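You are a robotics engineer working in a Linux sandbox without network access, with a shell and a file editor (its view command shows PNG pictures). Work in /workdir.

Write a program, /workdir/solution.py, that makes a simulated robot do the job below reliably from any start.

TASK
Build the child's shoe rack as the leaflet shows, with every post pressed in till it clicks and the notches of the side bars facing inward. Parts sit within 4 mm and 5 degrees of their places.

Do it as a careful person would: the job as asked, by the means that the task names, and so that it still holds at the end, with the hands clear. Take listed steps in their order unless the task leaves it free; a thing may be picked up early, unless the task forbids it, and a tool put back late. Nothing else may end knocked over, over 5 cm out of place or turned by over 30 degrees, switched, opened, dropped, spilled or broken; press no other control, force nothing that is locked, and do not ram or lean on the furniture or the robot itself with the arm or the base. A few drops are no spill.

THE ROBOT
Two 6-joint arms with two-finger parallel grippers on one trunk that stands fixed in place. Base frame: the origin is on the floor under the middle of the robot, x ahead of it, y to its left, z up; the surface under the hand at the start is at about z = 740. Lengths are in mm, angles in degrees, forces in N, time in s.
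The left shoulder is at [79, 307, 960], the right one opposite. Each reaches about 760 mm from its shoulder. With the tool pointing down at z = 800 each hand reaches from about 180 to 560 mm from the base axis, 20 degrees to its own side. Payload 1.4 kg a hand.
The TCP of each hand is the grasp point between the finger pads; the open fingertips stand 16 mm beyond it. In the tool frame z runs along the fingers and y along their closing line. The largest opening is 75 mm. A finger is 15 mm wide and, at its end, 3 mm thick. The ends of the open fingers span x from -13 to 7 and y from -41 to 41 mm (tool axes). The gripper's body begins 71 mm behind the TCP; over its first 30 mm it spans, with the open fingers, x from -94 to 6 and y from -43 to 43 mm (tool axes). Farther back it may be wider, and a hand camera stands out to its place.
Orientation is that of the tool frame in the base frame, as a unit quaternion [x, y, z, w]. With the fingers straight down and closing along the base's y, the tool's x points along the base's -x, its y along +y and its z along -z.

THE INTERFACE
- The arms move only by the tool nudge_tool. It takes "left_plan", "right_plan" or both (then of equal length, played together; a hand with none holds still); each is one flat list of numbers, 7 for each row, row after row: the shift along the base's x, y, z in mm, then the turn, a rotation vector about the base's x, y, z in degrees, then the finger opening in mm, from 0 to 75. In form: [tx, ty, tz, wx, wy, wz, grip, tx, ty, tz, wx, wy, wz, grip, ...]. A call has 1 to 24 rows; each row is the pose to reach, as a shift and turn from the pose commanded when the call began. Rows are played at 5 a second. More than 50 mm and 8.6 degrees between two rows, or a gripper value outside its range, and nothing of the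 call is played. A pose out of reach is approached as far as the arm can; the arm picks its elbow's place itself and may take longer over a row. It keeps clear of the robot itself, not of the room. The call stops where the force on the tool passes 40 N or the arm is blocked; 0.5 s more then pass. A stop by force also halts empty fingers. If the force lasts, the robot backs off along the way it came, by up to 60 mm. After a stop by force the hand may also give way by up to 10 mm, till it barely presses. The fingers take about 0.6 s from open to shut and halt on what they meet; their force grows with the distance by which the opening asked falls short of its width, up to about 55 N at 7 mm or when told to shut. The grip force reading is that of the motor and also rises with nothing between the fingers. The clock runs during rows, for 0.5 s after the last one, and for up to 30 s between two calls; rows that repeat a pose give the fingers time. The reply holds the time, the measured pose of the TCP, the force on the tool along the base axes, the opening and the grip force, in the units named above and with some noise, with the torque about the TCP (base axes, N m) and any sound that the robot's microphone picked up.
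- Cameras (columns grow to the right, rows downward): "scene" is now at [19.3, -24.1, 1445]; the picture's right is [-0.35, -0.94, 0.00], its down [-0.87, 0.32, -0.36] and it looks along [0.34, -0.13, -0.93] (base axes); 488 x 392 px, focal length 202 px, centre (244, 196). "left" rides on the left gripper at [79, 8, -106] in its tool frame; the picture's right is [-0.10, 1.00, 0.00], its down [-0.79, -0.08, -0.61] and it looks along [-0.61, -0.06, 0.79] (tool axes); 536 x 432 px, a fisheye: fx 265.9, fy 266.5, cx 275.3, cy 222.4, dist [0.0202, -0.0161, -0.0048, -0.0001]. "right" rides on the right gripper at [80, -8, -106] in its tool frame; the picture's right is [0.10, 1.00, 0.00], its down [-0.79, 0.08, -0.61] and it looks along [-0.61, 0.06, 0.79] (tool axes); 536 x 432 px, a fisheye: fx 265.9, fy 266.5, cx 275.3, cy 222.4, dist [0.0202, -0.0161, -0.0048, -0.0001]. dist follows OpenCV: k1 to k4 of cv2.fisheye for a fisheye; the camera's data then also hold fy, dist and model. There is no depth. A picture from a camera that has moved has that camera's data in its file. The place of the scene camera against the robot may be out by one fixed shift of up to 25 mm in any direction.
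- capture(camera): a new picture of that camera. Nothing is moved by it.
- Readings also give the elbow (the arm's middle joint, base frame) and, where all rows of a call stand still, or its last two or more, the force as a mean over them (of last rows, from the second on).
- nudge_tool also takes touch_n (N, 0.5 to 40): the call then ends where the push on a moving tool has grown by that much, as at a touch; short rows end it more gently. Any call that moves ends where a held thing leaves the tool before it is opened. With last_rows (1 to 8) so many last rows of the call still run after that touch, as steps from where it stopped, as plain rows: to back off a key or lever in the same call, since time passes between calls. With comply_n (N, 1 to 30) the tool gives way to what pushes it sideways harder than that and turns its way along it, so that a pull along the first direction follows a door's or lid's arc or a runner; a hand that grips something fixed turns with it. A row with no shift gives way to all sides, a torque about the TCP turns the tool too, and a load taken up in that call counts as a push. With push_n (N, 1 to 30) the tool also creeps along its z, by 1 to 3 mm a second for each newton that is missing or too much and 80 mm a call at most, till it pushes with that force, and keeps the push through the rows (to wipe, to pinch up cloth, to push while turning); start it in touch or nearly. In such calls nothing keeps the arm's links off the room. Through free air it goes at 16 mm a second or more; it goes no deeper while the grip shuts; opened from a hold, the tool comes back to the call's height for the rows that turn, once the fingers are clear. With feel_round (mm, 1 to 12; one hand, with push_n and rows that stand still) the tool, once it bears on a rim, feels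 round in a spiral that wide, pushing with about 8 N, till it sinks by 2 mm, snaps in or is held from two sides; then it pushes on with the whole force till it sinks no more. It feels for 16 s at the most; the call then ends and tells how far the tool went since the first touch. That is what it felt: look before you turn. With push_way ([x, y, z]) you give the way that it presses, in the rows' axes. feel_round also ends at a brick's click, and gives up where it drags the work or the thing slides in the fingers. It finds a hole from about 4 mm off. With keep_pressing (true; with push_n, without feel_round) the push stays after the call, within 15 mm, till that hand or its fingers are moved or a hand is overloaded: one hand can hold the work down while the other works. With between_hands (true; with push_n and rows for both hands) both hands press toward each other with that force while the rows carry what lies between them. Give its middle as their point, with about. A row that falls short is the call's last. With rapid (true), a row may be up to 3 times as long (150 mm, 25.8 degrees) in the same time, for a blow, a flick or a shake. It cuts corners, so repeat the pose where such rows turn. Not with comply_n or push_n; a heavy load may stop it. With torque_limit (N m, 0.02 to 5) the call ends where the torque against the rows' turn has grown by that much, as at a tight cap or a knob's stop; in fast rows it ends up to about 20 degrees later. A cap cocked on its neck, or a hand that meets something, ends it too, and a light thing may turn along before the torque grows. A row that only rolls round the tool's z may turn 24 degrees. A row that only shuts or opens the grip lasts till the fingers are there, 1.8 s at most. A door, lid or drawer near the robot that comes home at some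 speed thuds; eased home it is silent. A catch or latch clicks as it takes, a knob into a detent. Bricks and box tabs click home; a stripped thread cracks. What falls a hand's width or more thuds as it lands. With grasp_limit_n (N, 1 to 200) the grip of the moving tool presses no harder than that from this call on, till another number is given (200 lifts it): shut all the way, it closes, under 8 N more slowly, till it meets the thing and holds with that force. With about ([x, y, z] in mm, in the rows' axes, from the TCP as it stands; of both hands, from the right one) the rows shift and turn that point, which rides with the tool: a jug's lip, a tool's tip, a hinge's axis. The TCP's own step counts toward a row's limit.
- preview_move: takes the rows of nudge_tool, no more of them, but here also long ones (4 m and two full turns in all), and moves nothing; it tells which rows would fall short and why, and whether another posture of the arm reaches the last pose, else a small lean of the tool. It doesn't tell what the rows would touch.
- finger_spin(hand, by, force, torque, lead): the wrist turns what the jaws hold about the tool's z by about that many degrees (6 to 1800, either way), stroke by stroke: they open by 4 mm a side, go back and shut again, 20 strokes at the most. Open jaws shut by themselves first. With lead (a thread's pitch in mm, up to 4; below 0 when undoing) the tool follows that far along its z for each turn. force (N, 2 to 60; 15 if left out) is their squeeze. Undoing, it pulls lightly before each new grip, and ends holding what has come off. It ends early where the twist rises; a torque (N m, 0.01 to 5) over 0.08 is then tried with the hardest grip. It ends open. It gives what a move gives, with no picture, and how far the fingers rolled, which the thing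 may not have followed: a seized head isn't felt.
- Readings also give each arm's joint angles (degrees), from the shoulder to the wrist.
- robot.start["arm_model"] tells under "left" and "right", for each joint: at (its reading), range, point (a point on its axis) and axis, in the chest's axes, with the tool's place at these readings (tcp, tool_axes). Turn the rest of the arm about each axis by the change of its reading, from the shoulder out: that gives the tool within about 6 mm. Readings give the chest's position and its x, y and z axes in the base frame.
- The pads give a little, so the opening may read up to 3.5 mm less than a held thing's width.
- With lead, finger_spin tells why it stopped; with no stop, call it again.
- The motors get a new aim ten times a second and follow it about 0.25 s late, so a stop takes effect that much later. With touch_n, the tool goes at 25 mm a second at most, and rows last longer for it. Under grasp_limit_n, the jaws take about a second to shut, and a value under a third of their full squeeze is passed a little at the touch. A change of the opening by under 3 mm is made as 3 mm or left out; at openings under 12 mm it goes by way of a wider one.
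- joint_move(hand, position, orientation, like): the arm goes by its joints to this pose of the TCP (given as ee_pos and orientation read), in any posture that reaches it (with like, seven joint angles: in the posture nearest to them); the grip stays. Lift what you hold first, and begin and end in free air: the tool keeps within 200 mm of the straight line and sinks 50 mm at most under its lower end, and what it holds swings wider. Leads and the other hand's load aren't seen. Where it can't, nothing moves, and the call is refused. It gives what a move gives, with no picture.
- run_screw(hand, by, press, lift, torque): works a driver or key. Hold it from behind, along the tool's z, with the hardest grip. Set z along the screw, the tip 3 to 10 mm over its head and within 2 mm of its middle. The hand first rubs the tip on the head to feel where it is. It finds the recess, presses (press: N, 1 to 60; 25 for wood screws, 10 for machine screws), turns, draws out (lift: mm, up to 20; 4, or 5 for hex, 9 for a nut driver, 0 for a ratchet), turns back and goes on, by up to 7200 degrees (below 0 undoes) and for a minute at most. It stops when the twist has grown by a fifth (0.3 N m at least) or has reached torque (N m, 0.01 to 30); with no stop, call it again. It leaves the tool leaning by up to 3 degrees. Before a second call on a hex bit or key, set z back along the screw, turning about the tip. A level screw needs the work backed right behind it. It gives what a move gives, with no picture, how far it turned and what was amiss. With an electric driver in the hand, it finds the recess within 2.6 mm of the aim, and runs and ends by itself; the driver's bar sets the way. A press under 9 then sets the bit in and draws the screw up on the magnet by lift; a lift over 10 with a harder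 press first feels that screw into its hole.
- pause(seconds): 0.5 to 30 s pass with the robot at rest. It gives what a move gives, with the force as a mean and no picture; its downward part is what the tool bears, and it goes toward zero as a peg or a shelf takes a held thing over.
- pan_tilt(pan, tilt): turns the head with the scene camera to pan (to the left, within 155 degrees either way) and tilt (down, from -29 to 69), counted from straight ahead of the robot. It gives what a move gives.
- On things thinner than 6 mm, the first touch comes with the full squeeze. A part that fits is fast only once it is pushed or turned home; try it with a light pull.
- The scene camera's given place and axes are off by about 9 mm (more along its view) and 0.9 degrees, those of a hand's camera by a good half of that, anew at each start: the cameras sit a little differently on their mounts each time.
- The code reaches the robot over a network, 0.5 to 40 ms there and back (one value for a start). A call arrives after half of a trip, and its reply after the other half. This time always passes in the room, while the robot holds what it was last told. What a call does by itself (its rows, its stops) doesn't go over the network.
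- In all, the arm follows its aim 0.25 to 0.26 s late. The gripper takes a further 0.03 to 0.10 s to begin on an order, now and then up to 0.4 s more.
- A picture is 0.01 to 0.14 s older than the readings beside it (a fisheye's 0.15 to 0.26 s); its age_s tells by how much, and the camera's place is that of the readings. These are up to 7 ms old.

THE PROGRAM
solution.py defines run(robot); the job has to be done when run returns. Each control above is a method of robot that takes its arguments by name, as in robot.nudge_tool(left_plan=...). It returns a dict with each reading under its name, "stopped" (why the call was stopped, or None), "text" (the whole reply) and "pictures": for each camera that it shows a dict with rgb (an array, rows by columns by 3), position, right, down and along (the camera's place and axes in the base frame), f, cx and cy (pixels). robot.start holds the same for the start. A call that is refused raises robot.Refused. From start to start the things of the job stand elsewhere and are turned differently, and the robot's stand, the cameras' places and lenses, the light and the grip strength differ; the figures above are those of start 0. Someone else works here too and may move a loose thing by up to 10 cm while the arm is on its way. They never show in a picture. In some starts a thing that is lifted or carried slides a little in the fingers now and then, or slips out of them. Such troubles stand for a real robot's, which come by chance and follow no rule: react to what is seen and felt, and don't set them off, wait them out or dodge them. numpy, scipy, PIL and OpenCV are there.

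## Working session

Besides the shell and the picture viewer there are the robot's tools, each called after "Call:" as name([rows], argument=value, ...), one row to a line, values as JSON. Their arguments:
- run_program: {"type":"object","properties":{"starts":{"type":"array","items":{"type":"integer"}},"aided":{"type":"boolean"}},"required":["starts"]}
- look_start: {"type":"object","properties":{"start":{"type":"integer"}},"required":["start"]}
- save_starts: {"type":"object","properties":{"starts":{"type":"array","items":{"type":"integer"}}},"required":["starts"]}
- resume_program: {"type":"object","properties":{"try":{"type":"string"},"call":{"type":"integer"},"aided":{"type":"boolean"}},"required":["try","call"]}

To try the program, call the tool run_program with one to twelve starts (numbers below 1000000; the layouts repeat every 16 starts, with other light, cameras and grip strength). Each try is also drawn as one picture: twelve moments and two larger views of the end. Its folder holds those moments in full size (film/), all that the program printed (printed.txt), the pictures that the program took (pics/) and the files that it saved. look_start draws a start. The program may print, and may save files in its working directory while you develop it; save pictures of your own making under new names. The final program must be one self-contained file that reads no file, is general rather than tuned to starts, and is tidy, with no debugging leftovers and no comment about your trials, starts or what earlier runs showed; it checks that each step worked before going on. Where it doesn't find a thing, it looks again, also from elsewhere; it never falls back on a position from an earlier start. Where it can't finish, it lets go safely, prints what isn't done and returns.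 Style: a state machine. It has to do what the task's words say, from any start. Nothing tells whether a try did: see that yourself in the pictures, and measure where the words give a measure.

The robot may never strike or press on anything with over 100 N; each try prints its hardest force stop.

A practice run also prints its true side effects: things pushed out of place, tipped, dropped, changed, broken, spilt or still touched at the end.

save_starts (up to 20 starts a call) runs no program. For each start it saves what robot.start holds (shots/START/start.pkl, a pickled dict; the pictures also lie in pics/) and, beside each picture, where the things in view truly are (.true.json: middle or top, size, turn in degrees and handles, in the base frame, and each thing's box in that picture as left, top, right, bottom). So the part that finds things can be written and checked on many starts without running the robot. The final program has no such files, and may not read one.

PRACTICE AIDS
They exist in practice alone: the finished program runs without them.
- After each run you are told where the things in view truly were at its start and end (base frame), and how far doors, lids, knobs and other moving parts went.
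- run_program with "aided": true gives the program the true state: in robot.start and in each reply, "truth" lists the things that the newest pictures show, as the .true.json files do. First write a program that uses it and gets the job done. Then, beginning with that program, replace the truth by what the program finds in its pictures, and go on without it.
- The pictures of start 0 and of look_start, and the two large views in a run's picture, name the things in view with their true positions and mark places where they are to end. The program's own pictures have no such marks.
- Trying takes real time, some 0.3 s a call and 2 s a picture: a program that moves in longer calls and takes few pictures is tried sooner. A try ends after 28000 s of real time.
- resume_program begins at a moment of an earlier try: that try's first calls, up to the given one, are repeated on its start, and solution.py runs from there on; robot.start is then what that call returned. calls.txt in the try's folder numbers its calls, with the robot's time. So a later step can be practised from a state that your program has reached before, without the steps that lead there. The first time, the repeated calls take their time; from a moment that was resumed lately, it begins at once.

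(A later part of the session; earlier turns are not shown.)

```bash
cd /workdir && cat src/c_belief.py
```

```text
# ---------------------------------------------------------------- what is believed about the arms and the things

class Thing:
    """One thing of the kit. Its pose is None while it is not found, and counts from the tool while it is held."""

    def __init__(self, kind, slot):
        self.kind, self.slot = kind, slot
        self.pose = self.hand = self.base = None
        self.built = False
        self.side = 0.0
        self.seen = self.misses = self.searches = 0
        self.last_seen = np.array([400.0, 300.0])


class Belief:
    """A Kalman filter over the errors of both arms' joints, the cameras' mounts and the poses of the things.

    A joint truly stands at its reading plus an offset, its play, its sag under the arm's weight and a slow drift.
    """

    PLAY = np.array([0.22, 0.16, 0.1, 0.08, 0.12, 0.1]) * DEG
    SAG = np.array([0, 0.1, 0.1, 0.5, 0.5, 0]) * DEG
    USUAL_TORQUE = np.array([0, 7, 5.5, 0.5, 0, 0])
    DRIFT = np.array([0.12, 0.12, 0.15, 0.15, 0.15, 0.15]) * DEG

    def __init__(self, start):
        self.kin = {hand: Kinematics(start, hand) for hand in HANDS}
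        self.joints = {"left": slice(0, 24), "right": slice(24, 48)}
        self.lenses = {"left": slice(48, 54), "right": slice(54, 60), "scene": slice(60, 66)}
        self.things = [Thing(kind, slice(66 + 6 * i, 72 + 6 * i)) for i, kind in enumerate(KIT)]
        self.shelf = self.things[0]
        self.size = self.things[-1].slot.stop
        self.P = np.zeros((self.size, self.size))
        self.errors = {hand: np.r_[np.zeros(6), self.PLAY, self.SAG, np.zeros(6)] for hand in HANDS}
        self.mounts = dict(MOUNTS, scene=np.eye(4))
        self.q, self.lean, self.opening = {}, {}, {}
        for hand in HANDS:
            deviations = np.r_[np.full(6, 1.8 * DEG), np.full(6, 0.06 * DEG), 0.7 * self.SAG, self.DRIFT]
            self.P[self.joints[hand], self.joints[hand]] = np.diag(deviations ** 2)
            self.P[self.lenses[hand], self.lenses[hand]] = spread([2.5, 2.5, 7], 0.35)

    def of(self, *kinds):
        return [t for t in self.things if t.kind in kinds]

    def known(self):
        return [t for t in self.things if t.pose is not None]

    def held(self, hand):
        return next((t for t in self.things if t.hand == hand), None)

    def group(self, thing):
        """The thing and all that stands in it."""
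        return [thing] + [t for t in self.known() if t.base is thing]

    # The arms.

    def moved(self, hand, q, lean, opening):
        """Takes new joint readings, and the side (-1 to 1) toward which each joint was last driven."""
        if hand in self.q:
            keep = np.exp(-norm(q - self.q[hand]) / (60 * DEG))
            drift = np.arange(self.size)[self.joints[hand]][18:]
            self.errors[hand][18:] *= keep
            self.P[drift] *= keep
            self.P[:, drift] *= keep
            self.P[drift, drift] += (1.02 - keep ** 2) * self.DRIFT ** 2 + (0.04 * DEG * (lean - self.lean[hand])) ** 2
        self.q[hand], self.lean[hand], self.opening[hand] = q, lean, opening

    def jolt(self, hand, size=1.0):
        """The arm is bent by a touch, or springs back from one."""
        drift = np.arange(self.size)[self.joints[hand]][18:]
        self.P[drift, drift] += (size * self.DRIFT) ** 2

    def distrust(self, hand):
        offsets = np.arange(self.size)[self.joints[hand]][:6]
        self.P[offsets, offsets] += (0.8 * DEG) ** 2

    def head_at(self, T):
        slot = self.lenses["scene"]
        self.mounts["scene"], self.P[slot], self.P[:, slot] = T, 0, 0
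        self.P[slot, slot] = spread(16, 0.7)

    def error_terms(self, hand, q, lean):
        sag = self.kin[hand].weight_torque(q) - self.USUAL_TORQUE
        return np.hstack([np.eye(6), np.diag(-lean), np.diag(sag), np.eye(6)])

    def joint_error(self, hand, q, lean):
        return self.error_terms(hand, q, lean) @ self.errors[hand]

    def angles(self, hand):
        return self.q[hand] + self.joint_error(hand, self.q[hand], self.lean[hand])

    def tool(self, hand):
        return self.kin[hand].forward(self.angles(hand))

    def arm(self, hand):
        return arm_balls(self.kin[hand], self.angles(hand), self.opening[hand])[0]

    # Poses, and how they move (as twists in the base frame) with the filter's state.

    def camera(self, name):
        return self.tool(name) @ self.mounts[name] if name in HANDS else self.mounts[name]

    def where(self, thing):
        return self.tool(thing.hand) @ thing.pose if thing.hand else thing.pose

    def hand_moves(self, hand):
        moves = np.zeros((6, self.size))
        if hand in HANDS:
            terms = self.error_terms(hand, self.q[hand], self.lean[hand])
            moves[:, self.joints[hand]] = self.kin[hand].jacobian(self.angles(hand), np.zeros(3)) @ terms
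        return moves

    def camera_moves(self, name):
        moves = self.hand_moves(name)
        moves[:, self.lenses[name]] = adjoint(self.camera(name))
        return moves

    def thing_moves(self, thing):
        moves = self.hand_moves(thing.hand)
        moves[:, thing.slot] = adjoint(self.where(thing))
        return moves

    def doubt(self, thing, moves):
        """Covariance of the thing's pose, in its own axes, against something that moves as given."""
        A = adjoint(inv(self.where(thing))) @ (self.thing_moves(thing) - moves)
        return A @ self.P @ A.T

    # Measurements.

    def observe(self, residual, information, slope):
        """Weighs in a cost r' H r / 2 + slope' r; residual() gives the twist r and its derivative by the state."""
        total = np.zeros(self.size)
        for _ in range(3):
            r, A = residual()
            PA = self.P @ A.T
            gain = PA @ np.linalg.inv(np.eye(6) + information @ A @ PA)
            step = -gain @ (information @ (r - A @ total) + slope) - total
            total += step
            for hand in HANDS:
                self.errors[hand] += step[self.joints[hand]]
            for name, slot in self.lenses.items():
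                self.mounts[name] = self.mounts[name] @ twist(step[slot])
            for thing in self.known():
                thing.pose = thing.pose @ twist(step[thing.slot])
            if np.abs(A @ step)[:3].max() < 1.5 and np.abs(A @ step)[3:].max() < 0.5 * DEG:
                break
        self.P -= gain @ information @ PA.T
        self.P = (self.P + self.P.T) / 2

    def observe_thing(self, name, thing, fit):
        def residual():
            T = self.where(thing)
            moves = self.thing_moves(thing) - self.camera_moves(name)
            return local(self.camera(name) @ fit.pose, T), adjoint(inv(T)) @ moves
        self.observe(residual, fit.information, fit.slope)

    def observe_mount(self, hand, mount, information, slope):
        self.observe(lambda: (local(mount, self.mounts[hand]), np.eye(self.size)[self.lenses[hand]]), information, slope)

    # Things that are moved.

    def derive(self, thing, A, noise):
        """From now on the thing's error is A times the state, plus noise."""
        rows = A @ self.P
        self.P[thing.slot], self.P[:, thing.slot] = rows, rows.T
        self.P[thing.slot, thing.slot] = rows @ A.T + noise

    def put(self, thing, T, noise, base=None):
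        """Sets a thing, with all that stands in it, down at T: by itself or fixed to a base."""
        riders = [(rider, inv(thing.pose) @ rider.pose) for rider in self.group(thing)[1:]]
        thing.pose, thing.hand, thing.base, thing.misses = T, None, base, 0
        moves = self.thing_moves(base) if base else np.zeros((6, self.size))
        self.derive(thing, adjoint(inv(T)) @ moves, noise)
        for rider, seat in riders:
            self.put(rider, T @ seat, SEATED, thing)

    def loosen(self, thing, frame, covariance):
        """The thing, with all that stands in it, may have moved by a twist in the axes of the frame."""
        A = np.zeros((self.size, 6))
        for member in self.group(thing):
            A[member.slot] = adjoint(inv(self.where(member)) @ frame)
        self.P += A @ covariance @ A.T

    def unsettle(self, thing, size=1.0):
        """Allows for a thing having slid: between the jaws if it is held, else on what it stands on."""
        if thing.hand:
            frame, doubt = self.tool(thing.hand), spread([3, 0.2, 3], [0.3, 3, 0.3])
            doubt += carried(spread([0, 0, 4], 0), np.eye(4), frame)
        else:
            frame, doubt = at(*thing.pose[:3, 3]), spread([2, 2, 0.02], [0.01, 0.01, 150 / thing.kind.length])
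        self.loosen(thing, frame, doubt * size ** 2)

    def hand_to(self, thing, hand):
        """The thing stays where it is, and rides with the hand (or, for None, with nothing) from now on."""
        T = self.where(thing)
        self.derive(thing, adjoint(inv(T)) @ (self.thing_moves(thing) - self.hand_moves(hand)), 0)
        thing.pose, thing.hand, thing.base = inv(self.tool(hand)) @ T if hand else T, hand, None

    def clamp(self, thing):
        """The jaws have centred the held thing and laid it against their faces."""
        R, y = thing.pose[:3, :3], np.array([0, 1.0, 0])
        if thing.kind.round:
            T = aligned(R[:, 2], unit(R[:, 2] * [1, 0, 1])) @ thing.pose
        else:
            face = R[:, 0] if abs(R[1, 0]) > abs(R[1, 2]) else R[:, 2]
            T = aligned(face, np.sign(face[1]) * y) @ thing.pose
        thing.pose = shifted(T, -y * apply(T, thing.kind.shape.ball[:3])[1])
        A = adjoint(thing.pose)
        free = np.linalg.solve(A, np.diag([1, 0, 1, 0, 1, 0]) @ A)
        noise = carried(spread([1, 0.25, 1], [0.3, 1.5, 0.3]), np.eye(4), thing.pose)
        self.derive(thing, free @ np.eye(self.size)[thing.slot], noise)

    def turn_round(self, thing):
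        """A bar's notches are on its other side."""
        thing.pose = thing.pose @ turn("z", 180)
        self.derive(thing, adjoint(turn("z", 180)) @ np.eye(self.size)[thing.slot], 0)

    def lose(self, thing):
        thing.last_seen, thing.searches = self.where(thing)[:2, 3], 0
        thing.pose = thing.hand = thing.base = None
        thing.built, thing.side, thing.misses = False, 0.0, 0
```

```bash
cd /workdir && sed -n 1,320p src/d_sight.py
```

```text
# ---------------------------------------------------------------- pictures

def stand_out(rgb, colour):
    """A number for each pixel that is high on things of the colour and low round them."""
    r, g, b = rgb[..., 0], rgb[..., 1], rgb[..., 2]
    if colour == "teal":
        return 0.9 * np.log(np.maximum(g - r, 0) + 25)
    if colour == "orange":
        return 0.9 * np.log(np.maximum(r - g, 0) + 25)
    if colour == "wood":
        return 0.7 * np.log(np.maximum(r - b, 0) + 30) + 0.3 * np.log(g + 20)
    if colour == "silver":
        return np.log(np.minimum(r, 0.5 * (r + b)) + 20)
    return 2.5 * np.log((b + 20) / (r + 20))


def sample(image, uv):
    flat = uv.astype(np.float32).reshape(len(uv), -1, 2)
    values = cv2.remap(image, flat[..., 0], flat[..., 1], cv2.INTER_LINEAR, borderMode=cv2.BORDER_REPLICATE)
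    return values.reshape(uv.shape[:-1] + image.shape[2:])


class View:
    """One picture with its lens. Points are given in the camera's axes."""

    def __init__(self, name, picture):
        self.name, self.rgb = name, picture["rgb"].astype(np.float32)
        self.focal = np.array([picture["f"], picture.get("fy", picture["f"])])
        self.centre = np.array([picture["cx"], picture["cy"]]) - 0.5
        self.bend = np.r_[picture["dist"][::-1], 1] if picture.get("model") == "fisheye" else None
        axes = np.array([picture["right"], picture["down"], picture["along"]]).T
        self.given = pose(Rotation.from_matrix(axes).as_matrix(), picture["position"])
        self.open = np.zeros(self.rgb.shape[:2], np.uint8)
        self.open[5:-5, 5:-5] = 1
        self.signals = {}

    def pixels(self, P):
        if self.bend is None:
            return P[..., :2] / np.maximum(P[..., 2:], 1e-3) * self.focal + self.centre
        radius = norm(P[..., :2]) + 1e-9
        angle = np.arctan2(radius, P[..., 2])
        bent = angle * np.polyval(self.bend, np.minimum(angle ** 2, 1.6))
        return P[..., :2] * (bent / radius)[..., None] * self.focal + self.centre

    def cover(self, mask, points, grow):
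        """Clears the mask where the hull of the points is seen."""
        hull = cv2.convexHull(np.clip(self.pixels(points), -2000, 2000).astype(np.int32))
        cv2.fillConvexPoly(mask, hull, 0)
        cv2.polylines(mask, [hull], True, 0, 2 * grow)

    def cover_hand(self, mount, opening):
        """Leaves out the rim of the fisheye and what the camera's own gripper hides."""
        rows, columns = np.indices(self.open.shape)
        self.open[(np.hypot(columns - self.centre[0], rows - self.centre[1]) > 262) | (rows > self.centre[1] + 72)] = 0
        for side, (a, b) in itertools.product((-1, 1), zip(FINGER, FINGER[1:])):
            corners = [(x, side * (opening / 2 + y), z) for z, thickness, _, back in (a, b)
                       for x in (back, FINGER_FRONT) for y in (0, thickness)]
            self.cover(self.open, apply(inv(mount), corners), 5)

    def shows(self, P, mask=None):
        mask = self.open if mask is None else mask
        uv = np.clip(self.pixels(P) + 0.5, 0, np.array(mask.shape[::-1]) - 1).astype(int)
        return mask[uv[..., 1], uv[..., 0]] > 0

    def signal(self, colour):
        if colour not in self.signals:
            self.signals[colour] = cv2.GaussianBlur(stand_out(self.rgb, colour), (0, 0), 1.0)
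        return self.signals[colour]

    def slopes(self):
        """How the three colours change to the right and downward."""
        image = cv2.GaussianBlur(np.log(self.rgb + 25), (0, 0), 0.8)
        return cv2.Sobel(image, -1, 1, 0) / 8, cv2.Sobel(image, -1, 0, 1) / 8

    def contrast(self, uv, normal, colour):
        """How well the picture bears out an outline at these pixels."""
        inside, outside = (sample(self.signal(colour), uv + k * normal) for k in (-2.5, 2.5))
        return np.clip(inside - outside, -0.1, 0.5)

    def linearise(self, X, points, out):
        """For outline points of a thing at X: pixels, outward normals, and how the pixels move with its twist."""
        P, R = apply(X, points), X[:3, :3]
        uv = self.pixels(P)
        shift = np.stack([(self.pixels(P + 0.01 * axis) - uv) / 0.01 for axis in R.T], -1)
        moves = np.concatenate([shift, np.cross(points[:, None], shift)], -1)
        along = (shift @ np.cross(out, points - inv(X)[:3, 3])[..., None])[..., 0]
        normal = unit(along[:, ::-1] * [1, -1])
        normal *= np.sign(np.sum(normal * (shift @ out[..., None])[..., 0], 1))[:, None]
        return uv, normal, moves

    def edges(self, uv, normal, colour, reach):
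        """How far out along each normal the colour ends, and whether it does so within reach."""
        def profile(offsets):
            line = uv[:, None] + offsets[..., None] * normal[:, None]
            return sum(sample(self.rgb, line + k * normal[:, None, ::-1] * [1, -1]) for k in (-1, 0, 1)) / 3
        steps = np.arange(-reach.max() - 3, reach.max() + 6, 0.5)
        fall = -2 * gaussian_filter1d(stand_out(profile(steps[None]), colour), 1.6, axis=1, order=1)
        peak = (fall >= maximum_filter(fall, (1, 3))) & (np.abs(steps) <= reach[:, None]) & (fall > 0.08)
        merit = np.minimum(fall, 0.25) * np.exp(-0.5 * (steps / reach[:, None]) ** 2) + 0.2 * fall
        best = np.argmax(np.where(peak, merit, -9), 1)
        offset = steps[best]
        near = profile(offset[:, None] + np.arange(-2, 2.1, 0.5))
        step = near[:, :1] - near[:, -1:]
        inside = np.sum((near - near[:, -1:]) * step, 2) / (np.sum(step ** 2, 2) + 1e-3)
        return offset + np.clip(np.clip(inside, -0.2, 1.2).sum(1) / 2 - 2.25, -1, 1), peak.any(1)

    def rod_sides(self, X, points, side, doubt):
        """How far a rod is off to the side at its first and last points in view, how well it shows, and mm per pixel.

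        A glossy rod may be lighter or darker than what is behind it; but it has two sharp edges, and is even all along.
        """
        def pixel_step(way):
            return self.pixels(apply(X, axis + way / 2)) - self.pixels(apply(X, axis - way / 2))
        axis, radius = points * UP, np.abs(points[0] @ side)
        pixel = 1 / np.median(norm(pixel_step(side)))
        step = max(pixel / 4, 0.2)
        reach = int(min(3 * np.sqrt(doubt.diagonal().max()) + pixel, 25) / step)
        middle, half = reach + int((radius + 6 * pixel) / step), round(radius / step)
        strip = self.pixels(apply(X, axis[:, None] + np.arange(-middle, middle + 1)[:, None] * step * side))
        (dx, dy), tangent = (sample(slope, strip) for slope in self.slopes), unit(pixel_step(UP))[:, None]
        across, along = norm(dx * tangent[..., 1:] - dy * tangent[..., :1]), norm(dx * tangent[..., :1] + dy * tangent[..., 1:])
        sharp = np.maximum(across - gaussian_filter1d(across, 2 * pixel / step, axis=1), 0)
        edge = gaussian_filter1d(sharp / (sharp + 0.03), pixel / step / 2, axis=1)
        uneven = uniform_filter1d(along / (along + 0.06), max(1, int((2 * radius - 3 * pixel) / step)), axis=1)
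        shifts = np.stack(np.meshgrid(*[np.arange(-reach, reach + 1)] * 2), -1).reshape(-1, 2)
        oddness = np.sum(shifts @ np.linalg.inv(doubt) * shifts, 1) * step ** 2
        shifts, oddness = shifts[oddness < 12], oddness[oddness < 12]
        share = (points[:, 2] - points[:, 2].min()) / np.ptp(points[:, 2])
        rows, columns = np.arange(len(points)), middle + np.round(shifts @ [1 - share, share]).astype(int)
        inward = [np.sign(points @ side).astype(int) * (half - round(k * pixel / step)) for k in (0, 0.5, 1)]
        score = np.max([edge[rows, columns + k].mean(1) for k in inward], 0) - uneven[rows, columns].mean(1) / 4
        best = np.argmax(score - 0.025 * oddness)
        return shifts[best] * step, score[best], pixel

    def rod_end(self, X, rim, reach):
        """How far along its z a rod's end is from this rim; NaN if it isn't clear within so many mm.

        Whatever the rod mirrors, it looks alike all along; so the first sharp change on the way out is its end.
        """
        way = np.sign(rim[0, 2]) * UP
        pixel = 1 / norm(np.diff(self.pixels(apply(X, [rim[0], rim[0] + way])), axis=0))[0]
        reach = min(2 + reach / pixel, 25)
        steps = np.arange(-reach - 10, reach + 3, 0.25)
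        lines = apply(X, rim[:, None] + (pixel * steps[:, None] - BEVEL) * way)
        change = gaussian_filter1d(np.log(sample(self.rgb, self.pixels(lines)) + 20), 3, axis=1, order=1)
        change = np.mean(np.tanh(10 * norm(change)), 0)
        sharp = (change >= maximum_filter(change, 9)) & (change > max(0.2, 0.35 * change.max()))
        first = steps[np.argmax(sharp)]
        clear = sharp.any() and abs(first) <= reach and pixel < 2 and self.shows(lines).mean() > 0.9
        return first * pixel * way[2] if clear else np.nan


class Fit:
    """A thing's pose in a camera's axes, what the picture tells about it, and the share of its outline that was met."""

    def __init__(self, X, information, slope, share, count):
        self.pose, self.information, self.slope, self.share, self.count = X, information, slope, share, count


class Sight:
    """Lays the outlines of the things over the edges in a picture, and finds things that are not known."""

    def __init__(self, belief):
        self.belief = belief
        self.random = np.random.default_rng(0)

    def view(self, name, picture):
        view = View(name, picture)
        if name in HANDS:
            view.cover_hand(self.belief.mounts[name], self.belief.opening[name])
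        else:
            self.belief.head_at(view.given)
        return view

    def surroundings(self, name, but=(), camera=None):
        """The arms and the things that may stand in the way, in the camera's axes."""
        back = inv(self.belief.camera(name) if camera is None else camera)
        things = [(t.kind, back @ self.belief.where(t)) for t in self.belief.known() if t not in but]
        arms = np.vstack([self.belief.arm(hand) for hand in HANDS if hand != name])
        return things, moved_balls(back, arms) + [0, 0, 0, 3]

    @staticmethod
    def unhidden(points, beside, colour, things, arms):
        """Which points are in plain view, with nothing of like colour behind the points beside them."""
        rays, far = unit(np.vstack([points, beside])), np.tile(norm(points), 2)
        outer = np.arange(len(rays)) >= len(points)
        depth = cast_balls(arms, np.zeros(3), rays).min(1)
        bad = (depth < far) | (outer & np.isfinite(depth) & (colour == "black"))
        for kind, X in things:
            eye, turned_rays = inv(X)[:3, 3], rays @ X[:3, :3]
            near = np.flatnonzero(np.isfinite(cast_balls(kind.shape.ball[None] + [0, 0, 0, 4], eye, turned_rays)))
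            if len(near):
                depth = kind.shape.cast(eye, turned_rays[near])
                alike = np.isfinite(depth) & (kind.colour == colour)
                if colour == "black":
                    alike |= kind.shape.shows_hole(eye, turned_rays[near])
                bad[near] |= (depth < far[near] - 0.5) | (outer[near] & alike)
        return ~bad.reshape(2, -1).any(0)

    def outline(self, view, kind, X, surroundings):
        points, out = kind.shape.outline(inv(X)[:3, 3], view.focal[0])
        P = apply(X, points)
        pixel = out @ X[:3, :3].T * norm(P)[:, None] / view.focal[0]
        keep = np.flatnonzero(view.shows(P))
        keep = keep[self.unhidden((P - pixel)[keep], (P + 3 * pixel)[keep], kind.colour, *surroundings)]
        return points[keep], out[keep]

    def search(self, view, kind, X, doubt, points, out):
        """Tries poses within the doubt for the best contrast across the outline.

        First come tries at random, far and wide and then near by; then tries along each of the thing's axes.
        """
        def scattered(width):
            width = width * (sizes > 0.8)
            return width * self.random.uniform(-1, 1, (int(np.clip(np.prod(np.maximum(1, width * sizes)), 40, 12000)), 6))
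        every = max(1, len(points) // 100)
        uv, normal, moves = view.linearise(X, points[::every], out[::every])
        root = np.linalg.cholesky(doubt)
        _, sizes, ways = np.linalg.svd((normal[:, None] @ moves)[:, 0] @ root / np.sqrt(len(uv)), full_matrices=False)
        if sizes[0] < 1.2:
            return X
        twists, near, best = ways @ root.T, np.minimum(1, 2.5 / sizes), np.zeros(6)
        slides = np.vstack([np.outer(np.linspace(-4, 4, 41), way) for way in unit(np.linalg.inv(twists)[:3])])
        for steps in (scattered(2.8), scattered(near), slides, scattered(near)):
            tries = best + np.vstack([np.zeros(6), steps])
            there = uv + (tries @ twists @ moves.reshape(-1, 6).T).reshape(len(tries), -1, 2)
            best = tries[np.argmax(view.contrast(there, normal, kind.colour).mean(1) - 0.002 * np.sum(tries ** 2, 1))]
        return X @ twist(best @ twists)

    def fit(self, view, kind, start, doubt, surroundings, own=False):
        """The pose near start at which the outline meets the picture's edges; None if too little of it is in view.

        Three more unknowns tell how much wider it looks than it is. A hand sees its own load only roughly, end on.
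        A rod goes by its shading, but a post that lies on the table by its hue. Glare may eat into a bar on the
        window's side, so its outline tells little about depth.
        """
        doubt = doubt + spread(0.05, 0.02)
        points, out = self.outline(view, kind, start, surroundings)
        if len(points) < 12:
            return None
        if kind is RAIL or kind is POST and (self.belief.camera(view.name) @ start)[2, 3] > TABLE + 40:
            return self.fit_rod(view, kind, start, doubt, points, not own)
        X = self.search(view, kind, start, doubt, points, out)
        prior, H = np.diag(np.repeat([0.0, 3.0], [6, 3])), None
        prior[:6, :6] = np.linalg.inv(doubt)
        for _ in range(3):
            points, out = self.outline(view, kind, X, surroundings)
            if len(points) < 12:
                return None
            uv, normal, moves = view.linearise(X, points, out)
            J = np.c_[(normal[:, None] @ moves)[:, 0], np.ones(len(uv)), (uv - uv.mean(0)) / norm(uv.std(0))]
            unsure = np.linalg.inv(prior + (J.T @ J / len(J) if H is None else H / 20))
            reach = np.clip(1.5 + 1.5 * np.sqrt(np.sum(J @ unsure * J, 1)), 2, 18)
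            offset, found = view.edges(uv, normal, kind.colour, reach)
            lit = (out @ (self.belief.camera(view.name) @ X)[0, :3] > 0.6) & (kind in BARS)
            glare = lit & (sample(view.rgb, uv + (offset[:, None] + 2) * normal).min(1) > 190)
            x, away = np.zeros(9), np.r_[local(start, X), 0, 0, 0]
            for scale in (2, 1, 0.5, 0, 0):
                residual = offset - J @ x
                weight = (found & ~glare) * 4 * min(1, 80 / len(uv)) / (1 + (residual / (0.7 + scale * reach / 3)) ** 2) ** 2
                H = J.T @ (weight[:, None] * J)
                x = np.linalg.solve(H + prior, J.T @ (weight * offset) - prior @ away)
            X = X @ twist(x[:6])
        residual = offset - J @ x
        information = H[:6, :6] - H[:6, 6:] @ np.linalg.solve((H + prior)[6:, 6:], H[6:, :6])
        floor = spread(1.2, 4) if own else spread(0.2, 0.4 / norm(np.ptp(points, axis=0)) / DEG)
        ray = points.mean(0) - inv(X)[:3, 3]
        if kind in BARS:
            floor[:3, :3] += np.outer(ray, ray) * 0.015 ** 2
            floor[3:, 3:] += (np.eye(3) - np.outer(unit(ray), unit(ray))) * (2.5 * DEG) ** 2
        floor = carried(floor, at(*points.mean(0)), np.eye(4)) * max(1, norm(ray) / view.focal[0]) ** 2
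        blunt = np.linalg.inv(np.eye(6) + information @ floor)
        share = np.mean(found & (np.abs(residual) < 1.2))
        return Fit(X, blunt @ information, -blunt @ J[:, :6].T @ (weight * residual), share, len(J))

    @staticmethod
    def fit_rod(view, kind, X, doubt, points, ends):
        """Fits a rod by its sides, and by those ends whose faces don't mirror the light into the camera."""
        eye, rim = inv(X)[:3, 3], np.abs(points[:, 2]) >= kind.length / 2
        side, sides = unit(np.cross(UP, eye)), points[~rim]
        if len(sides) < 12:
            return None
        J = np.array([np.r_[side, np.cross(z * UP, side)] for z in (sides[:, 2].min(), sides[:, 2].max())])
        offsets, score, pixel = view.rod_sides(X, sides, side, J @ doubt @ J.T + 0.3 * np.eye(2))
        noise = np.full(2, (0.3 + 0.4 * pixel) * (1 + (kind is RAIL)) * max(1, 0.6 / max(score, 0.1)))

        def best_twist():
            return doubt @ J.T @ np.linalg.solve(J @ doubt @ J.T + np.diag(noise ** 2), offsets)
        aside = X @ twist(best_twist())
        for end in (points[rim & (points[:, 2] * way > 0)] for way in (-1, 1) if ends):
            if len(end) > 2 and (kind is RAIL or np.sign(end[0, 2]) * eye[2] < kind.length / 2):
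                square = unit(np.cross(side, end.mean(0) - eye))
                row = np.r_[square, np.cross(end.mean(0), square)]
                shift = view.rod_end(aside, end, 3 * np.sqrt(row @ doubt @ row) / abs(square[2]))
                if np.isfinite(shift):
                    offsets = np.r_[offsets, shift * square[2] + row @ local(X, aside)]
                    J, noise = np.vstack([J, row]), np.r_[noise, (0.5 + pixel) * (1 + (kind is RAIL)) + 0.3 * abs(shift)]
        x, weighted = best_twist(), J.T / noise ** 2
        return Fit(X @ twist(x), weighted @ J, -weighted @ (offsets - J @ x), score / 0.7, len(points))

    def fit_known(self, view, thing):
        """Fits a thing near where it is believed to be; if that goes poorly, allows for greater errors where it helps."""
        def attempt():
            X = inv(belief.camera(view.name)) @ belief.where(thing)
            doubt = belief.doubt(thing, belief.camera_moves(view.name))
            return self.fit(view, thing.kind, X, doubt, surroundings, thing.hand == view.name)
        belief, surroundings = self.belief, self.surroundings(view.name, [thing])
        fit, narrow = attempt(), belief.P.copy()
        poor = 0.35 if thing.kind.round else 0.75
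        if not fit or fit.count < 25 or fit.share > poor or thing.kind.round and thing.base or view.name in ("scene", thing.hand):
            return fit
        belief.jolt(view.name, 2.5)
        belief.unsettle(thing.base or thing, 2)
        wider = attempt()
        if wider and wider.share > 0.55 and wider.share * min(wider.count, fit.count) > (fit.share + 0.15) * fit.count:
            return wider
        belief.P = narrow
        return fit
```

```bash
cd /workdir && sed -n 320,620p src/d_sight.py
```

```text
    def follow(self, view, thing):
        """Refines a known thing's pose, and counts whether it was seen or missed.

        A rail in the air or in its notches mirrors too much to be of use.
        """
        belief = self.belief
        if thing.kind is RAIL and (thing.hand or thing.built):
            return None
        fit = self.fit_known(view, thing)
        if fit and fit.share > self.least_share(thing):
            belief.observe_thing(view.name, thing, fit)
            thing.seen, thing.misses = thing.seen + 1, 0
            if thing.kind in BARS and not thing.built and abs(thing.side) < 2:
                self.tell_side(view, thing, fit.pose)
        elif fit and fit.count > (90 if thing.kind is SHELF else 25) and (fit.share < 0.35 or thing.misses):
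            thing.misses += 1
        return fit

    @staticmethod
    def least_share(thing):
        """How much of its outline a thing has to show. A shelf that is off by one slat still shows over half of it."""
        return max(0.5, 0.78 - 0.02 * thing.misses) if thing.kind is SHELF and thing.misses else 0.5

    def follow_all(self, view, things):
        """Follows the things, the largest in the picture first and rods last, since the first steady the camera's pose."""
        back = inv(self.belief.camera(view.name))

        def prominence(thing):
            P = apply(back @ self.belief.where(thing), thing.kind.shape.points)
            size = np.sum(view.shows(P) * thing.kind.shape.step / norm(P))
            return not thing.kind.round, size * (0.3 if thing.kind in STORES else 1)
        return {thing: self.follow(view, thing) for thing in sorted(things, key=prominence, reverse=True)}

    def follow_known(self, view):
        """Follows all things. Where several are missed at once, it is the arm that is not where it was believed to be."""
        belief = self.belief
        misses = {thing: thing.misses for thing in belief.known()}
        fits = self.follow_all(view, misses)
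        missed = [t.misses > misses[t] for t, fit in fits.items() if fit and not (t.base or t.hand or t.kind.round)]
        if sum(missed) > 1 and np.mean(missed) >= 0.5:
            belief.distrust(view.name)
            for thing in misses:
                thing.misses = misses[thing]
            self.follow_all(view, misses)

    def tell_side(self, view, bar, X):
        """Weighs on which side a bar's notches are, by which way round its faces explain the shading better."""
        grid = np.stack(np.meshgrid(np.arange(-8, 8.1, 1), np.arange(-52, 52.1, 1.3), [32.5]), -1).reshape(-1, 3)
        P = apply(X, grid)
        P = P[view.shows(P)]
        P = P[self.unhidden(P, P, None, *self.surroundings(view.name, [bar]))]
        if len(P) < 500:
            return
        shade, left_over = np.log(sample(view.rgb, view.pixels(P)[None])[0].max(1) + 20), []
        for T in (X, X @ turn("z", 180)):
            eye, rays = inv(T)[:3, 3], unit(P) @ T[:3, :3]
            hit = eye + rays * np.minimum(bar.kind.shape.cast(eye, rays), 1e4)[:, None]
            face = np.select([norm(hit) > 200, hit[:, 2] > 33.6, np.abs(hit[:, 0]) > 9.1, np.abs(hit[:, 2] - 19) < 0.1,
                              np.abs(hit[:, 0] + 6) < 0.1], range(5), 5)
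            means = np.bincount(face, shade) / np.maximum(np.bincount(face), 1)
            left_over.append(np.mean((shade - means[face]) ** 2))
        bar.side += np.log(left_over[1] / left_over[0]) * len(P) / len(grid)
        if bar.side < 0:
            bar.side = -bar.side
            self.belief.turn_round(bar)

    def vote_on_rail(self, view, rail, T):
        """For each half of a rail at T: above nil if its edges show there, below if they show better elsewhere or not at all."""
        X, votes = inv(self.belief.camera(view.name)) @ T, []
        eye, close = inv(X)[:3, 3], np.array([[2, 1.6], [1.6, 2]])
        points, side = RAIL.shape.outline(eye, view.focal[0])[0], unit(np.cross(UP, eye))
        points = points[view.shows(apply(X, points))]
        points = points[self.unhidden(apply(X, points), apply(X, points), None, *self.surroundings(view.name, [rail]))]
        for way in (1, -1):
            half = points[np.abs(way * points[:, 2] - 93) < 53]
            if len(half) < 12 or np.ptp(half[:, 2]) < 50:
                votes.append(0)
                continue
            lever = 0.5 + way * np.array([half[:, 2].min(), half[:, 2].max()]) / RAIL.length
            here, anywhere = (view.rod_sides(X, half, side, close + k * np.outer(lever, lever))[1] for k in (0, 100))
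            votes.append(np.clip(here - max(0.38, anywhere - 0.08), -0.16, 0.08))
        return votes

    def from_above(self, view, height, xs, ys):
        """Pixels of a level grid over the table, and its points in the camera's axes."""
        grid = np.stack(np.meshgrid(xs, ys, [TABLE + height], indexing="ij"), -1)[:, :, 0]
        P = apply(inv(self.belief.camera(view.name)), grid)
        return view.pixels(P), P

    def bare(self, view, thing):
        """Mask of the pixels that no other thing and no arm accounts for; a bar also stands out on things of other colours."""
        mask, (things, arms) = view.open.copy(), self.surroundings(view.name, self.belief.group(thing))
        for kind, X in things:
            points = apply(X, kind.shape.points)
            if view.shows(points).any() and (thing.kind not in BARS or kind.colour in (thing.kind.colour, "wood")):
                view.cover(mask, points, 2)
        for x, y, z, r in arms[arms[:, 2] > arms[:, 3]]:
            view.cover(mask, apply(aligned(UP, unit([x, y, z])), RING * r) + [x, y, z], 1)
        return mask

    def candidates(self, view, thing, depths):
        """Places and headings on the table at which a blob of the thing's colour and size lies, the clearest first."""
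        kind = thing.kind
        cell = 2.5 if kind.round else 4.0
        xs, ys = np.arange(*depths, cell), np.arange(-700, 700, cell)
        uv, P = self.from_above(view, 12 if kind.round else 24, xs, ys)
        usable = view.shows(P, self.bare(view, thing)) & (norm(P) < (1100 if view.name == "scene" else 520))
        if usable.sum() < 500:
            return []
        values = sample(view.signal(kind.colour), uv)
        values = np.clip(values - np.median(values[usable]), -0.2, 0.8) * usable.astype(np.float32)
        offsets = np.arange(-int(kind.shape.ball[3] / cell) - 6, 1) * cell
        offsets = np.stack(np.meshgrid(*[np.r_[offsets, -offsets[-2::-1]]] * 2, indexing="ij"), -1)
        headings, responses, hidden = np.arange(0, 180, 2 if kind is RAIL else 5), [], []
        for angle in headings:
            plan = offsets @ turn("z", angle)[:2, :2]
            beyond = np.min([(np.abs(plan - box[:2]) - box[2:]).max(2) for box in kind.footprint], 0)
            inner, ring = (part / part.sum() for part in (beyond < 0, np.abs(beyond - 9) < 5))
            responses.append(cv2.filter2D(values, -1, inner - ring, borderType=cv2.BORDER_CONSTANT))
            hidden.append(cv2.filter2D(np.float32(~usable), -1, inner) if kind in BARS else 0 * values)
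        merits = np.array(responses) * (1 + np.minimum(hidden, 0.6))
        best, which = merits.max(0), merits.argmax(0)
        peaks = np.argwhere((best == maximum_filter(best, int(44 / cell))) & (best > 0.17))
        return [(xs[i], ys[j], headings[which[i, j]]) for i, j in sorted(peaks, key=lambda p: -best[tuple(p)])[:8]]

    def propped(self, thing, frame, camera):
        """A frame on the table, raised toward the camera and tipped so that a part along its x rests on what lies there."""
        along = np.repeat(np.linspace(-0.5, 0.5, 31) * thing.kind.length, 2)
        points, sky = apply(frame, np.c_[along, np.tile([-9, 9], 31), 0 * along]), frame[:3, 3] + 5000 * UP
        heights = np.zeros(len(points))
        for other in self.belief.known():
            if not (other.hand or other.built or other.kind is POST or other is thing):
                depth = other.kind.shape.cast(apply(inv(other.pose), sky), unit(points - sky) @ other.pose[:3, :3])
                heights = np.maximum(heights, norm(points - sky) - depth)
        slopes = np.linspace(-0.4, 0.4, 41)
        lifts = (heights - np.outer(slopes, along)).max(1)
        toward = camera[:3, 3] - frame[:3, 3]
        return shifted(frame, lifts.min() * toward / toward[2]) @ turn("y", -slopes[lifts.argmin()] / DEG)

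    def locate(self, view, thing, x, y, angle):
        """The best fit of the thing, lying in any of its ways, near a place: score, fit, resting pose and its doubt."""
        belief, kind, fits = self.belief, thing.kind, []
        back, flat = inv(belief.camera(view.name)), at(x, y, TABLE) @ turn("z", angle)
        others, arms = self.surroundings(view.name, belief.group(thing))
        riders = [(rider.kind, back @ flat @ inv(thing.pose) @ rider.pose) for rider in belief.group(thing)[1:]]
        surroundings, beds = (others + riders, arms), [(flat, 0)]
        if kind.width and (frame := self.propped(thing, flat, inv(back)))[2, 3] > TABLE + 2:
            beds.append((frame, spread([0, 0, 6], [6, 4, 0])))
        for rest, (frame, rocking) in itertools.product(kind.rests, beds):
            A = adjoint(inv(frame @ rest)) @ belief.camera_moves(view.name)
            doubt = np.linalg.inv(np.linalg.inv(A @ belief.P @ A.T) + np.linalg.inv(spread(4, 1)))
            near, far = (carried(self.lying_doubt(kind, mm) + rocking, frame, frame @ rest) for mm in (10, 40))
            fit = self.fit(view, kind, back @ frame @ rest, doubt + near, surroundings)
            if fit and kind is RAIL:
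                X = self.slide(view, fit.pose)
                fit = None if X is None else self.fit(view, kind, X, spread(1.5, 0.3), surroundings)
            if fit and fit.count > 30 and self.is_whole(view, kind, fit.pose) and not self.taken(thing, inv(back) @ fit.pose):
                fits.append((fit.share - 0.08 * (rest is not kind.rests[0]) - 0.04 * (frame is not flat), fit, frame @ rest, far))
            if fits and fits[-1][0] > 0.85:
                break
        return max(fits, key=lambda f: f[0], default=(0,))

    @staticmethod
    def is_whole(view, kind, X):
        """Whether both ends of a find are in view; and for a post, that it isn't a stretch of something longer."""
        if kind is POST:
            hue = sample(view.signal(kind.colour), view.pixels(apply(X, np.outer([-72, -46, 46, 72], UP))))
            if np.abs(np.diff(hue))[::2].min() < 0.15:
                return False
        return view.shows(apply(X, kind.ends)).all()

    @staticmethod
    def slide(view, X):
        """Moves a rail along itself to where the bright line in the picture ends; None if that has no clear end."""
        z, length = np.arange(-300, 301), int(RAIL.length)
        lines = apply(X, z[:, None, None] * UP + np.outer([0, -10, 10], unit(np.cross(UP, inv(X)[:3, 3]))))
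        values, shown = sample(view.signal("silver"), view.pixels(lines)), view.shows(lines[:, 0])
        ridge = (np.clip(values[:, 0] - values[:, 1:].mean(1), 0, 0.4) - 0.15) * shown
        rise = 8 * gaussian_filter1d(values[:, 0], 2.5, order=1) * shown
        ends = np.clip([rise[:-length], -rise[length:]], 0, 0.6)
        best = np.argmax(np.convolve(ridge, np.ones(length + 1), "valid") / 20 + ends.sum(0))
        return X @ at(0, 0, z[best] + length / 2) if ends[:, best].max() > 0.3 else None

    @staticmethod
    def lying_doubt(kind, mm):
        height = 2 if kind.round else 0.2
        return spread([mm, mm, height], [0.1, 0.08 * height + 0.1, min(8, 0.8 * mm / kind.length / DEG)])

    def discover(self, view, depths):
        """Looks, between two values of x, for the things that have no pose or have twice not been found at it."""
        belief = self.belief
        for kind in [SHELF] if view.name == "scene" else [SHELF, *BARS, BLOCK, HOLDER, POST, RAIL]:
            store = next((t for t in belief.of(*STORES) if STORES[t.kind][0] is kind), None)
            if store and store.pose is None:
                continue
            if store:
                self.restock(view, store)
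            missing = [t for t in belief.of(kind) if t.pose is None
                       or (t.misses > 1 and not (t.base or t.hand or kind in STORES))]
            if not missing:
                continue
            places = [place for place in self.candidates(view, missing[0], depths) if place[0] < depths[1] - 50]
            finds = [self.locate(view, missing[0], *place) for place in places]
            least = 0.65 if kind.width else self.least_share(missing[0])
            for _, fit, T, doubt in sorted((f for f in finds if f[0] > least), key=lambda f: -f[0]):
                if not missing or self.taken(missing[0], belief.camera(view.name) @ fit.pose):
                    continue
                thing = missing[0]
                belief.put(thing, T, doubt)
                belief.observe_thing(view.name, thing, fit)
                thing.side = 0.0
                if kind not in STORES or self.stock(view, thing):
                    self.follow_all(view, belief.group(missing.pop(0)))

    def shows_in(self, view, part, T):
        """The share of a part's outline that the picture shows at T; None if too little would be in view."""
        X = inv(self.belief.camera(view.name)) @ T
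        fit = self.fit(view, part.kind, X, spread(1, 0.3), self.surroundings(view.name, [part]))
        return fit.share if fit and fit.count > 20 else None

    def stock(self, view, store):
        """Fills the post block or the rail holder; where the picture doesn't show the parts, it was something else."""
        belief, (kind, slots, doubt) = self.belief, STORES[store.kind]
        for part, slot in zip(belief.of(kind), slots):
            belief.put(part, store.pose @ slot, doubt, store)
        shares = [share for part in belief.of(kind) if (share := self.shows_in(view, part, part.pose)) is not None]
        if len(shares) < 4 or np.median(shares) < 0.45:
            for thing in belief.group(store):
                belief.lose(thing)
        return store.pose is not None

    def restock(self, view, store):
        """Looks for missing posts or rails in the free places of their store. A post seen there is not lying about."""
        kind, slots, doubt = STORES[store.kind]
        for T in store.pose @ np.array(slots):
            astray = [t for t in self.belief.of(kind) if t.pose is None or kind is POST and not (t.base or t.hand)]
            part = min(astray, key=lambda t: t.pose is not None, default=None)
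            if part and not self.taken(part, T, store) and (self.shows_in(view, part, T) or 0) > 0.7:
                self.belief.put(part, T, doubt, store)

    def taken(self, thing, T, but=None):
        """Whether another thing already fills the place."""
        points = apply(T, thing.kind.balls[:, :3])
        return any(np.mean(t.kind.solid.distance(apply(inv(self.belief.where(t)), points)) < 4) > 0.15
                   for t in self.belief.known() if t is not but and t not in self.belief.group(thing))

    def back_of_table(self, view):
        """Where the window begins, and how far to the left the leaflet goes that leans against it."""
        def step(lines, places):
            profile = np.ma.median(lines, 0)
            rise = gaussian_filter1d(profile.filled(profile.min()), 2.0, order=1)
            return places[np.argmax(rise >= 0.6 * rise.max()) + 2]
        x, y = self.belief.shelf.pose[:2, 3]
        xs, ys = np.arange(x + 110, x + 340, 2.5), np.arange(y - 330, y + 600, 2.5)
        uv, P = self.from_above(view, 0, xs, ys)
        mask, back = np.ones_like(view.open), inv(self.belief.camera(view.name))
        for thing in self.belief.known():
            view.cover(mask, apply(back @ thing.pose, thing.kind.shape.points), 1)
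        light = np.ma.masked_array(sample(view.signal("silver"), uv), ~view.shows(P, mask))
        window = step(light[:, ys > y + 150].T, xs)
        strip = light[(xs > window - LEAFLET_LEAN) & (xs < window - 15)]
        return np.array([window, step(strip[:, ys < y + 130][:, ::-1], ys[ys < y + 130][::-1])])

    def find_fingers(self, hand, views):
        """Measures how the camera sits on its hand from the open fingers, which stay put in all its pictures."""
        view, edges = views[0], finger_edges()
        images = [cv2.GaussianBlur(np.sqrt(v.rgb + 10), (0, 0), 0.8) for v in views]
        slopes = [(cv2.Sobel(image, -1, 1, 0) / 8, cv2.Sobel(image, -1, 0, 1) / 8) for image in images]

        def strength(uv, normal, used):
            return np.mean([np.minimum(norm(sample(dx, uv) * normal[..., :1] + sample(dy, uv) * normal[..., 1:]), 0.8)
                            for dx, dy in used], 0)
        points, tangents = edges.reshape(-1, 3), np.gradient(edges, axis=1).reshape(-1, 3)
        start = inv(MOUNTS[hand])
        out = unit(np.cross(tangents, points - MOUNTS[hand][:3, 3]))
        normal = view.linearise(start, points, out)[1]
        shifts = np.array(list(itertools.product(np.arange(-9, 9.1, 0.9), np.arange(-9, 9.1, 0.9), range(-20, 21, 2))))
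        uv = view.pixels(apply(start, points[::3]) + shifts[:, None])
        X = shifted(start, shifts[np.minimum(strength(uv, normal[::3], slopes[:3]), 0.45).mean(1).argmax()])
        for reach in (3, 2.5, 2, 1.5, 1.5):
            uv, normal, moves = view.linearise(X, points, out)
            steps = np.arange(-reach, reach + 0.01, 0.125)
            profile = strength(uv[:, None] + steps[:, None] * normal[:, None], normal[:, None], slopes)
            offset = steps[profile.argmax(1)]
            weight = (np.abs(offset) < reach) * (profile.max(1) > 0.2) / (1 + (3 * offset / reach) ** 2)
            J = (normal[:, None] @ moves)[:, 0] @ adjoint(inv(X))
            H, prior = J.T @ (weight[:, None] * J), np.linalg.inv(spread(10, 0.35))
            x = np.linalg.solve(H + prior, J.T @ (weight * offset) + prior @ local(inv(start), inv(X)))
            X = twist(x) @ X
        if weight.mean() > 0.3:
            blunt = np.linalg.inv(np.eye(6) + H @ spread(np.array([1.2, 1.2, 2.5]) / len(views) ** 1.5, 0.1))
            mount = pose(turn("z", FINGER_SKEW[hand])[:3, :3] @ X[:3, :3].T, inv(X)[:3, 3])
            self.belief.observe_mount(hand, mount, blunt @ H, blunt @ J.T @ (weight * (offset - J @ x)))
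        return weight.mean() > 0.3
```

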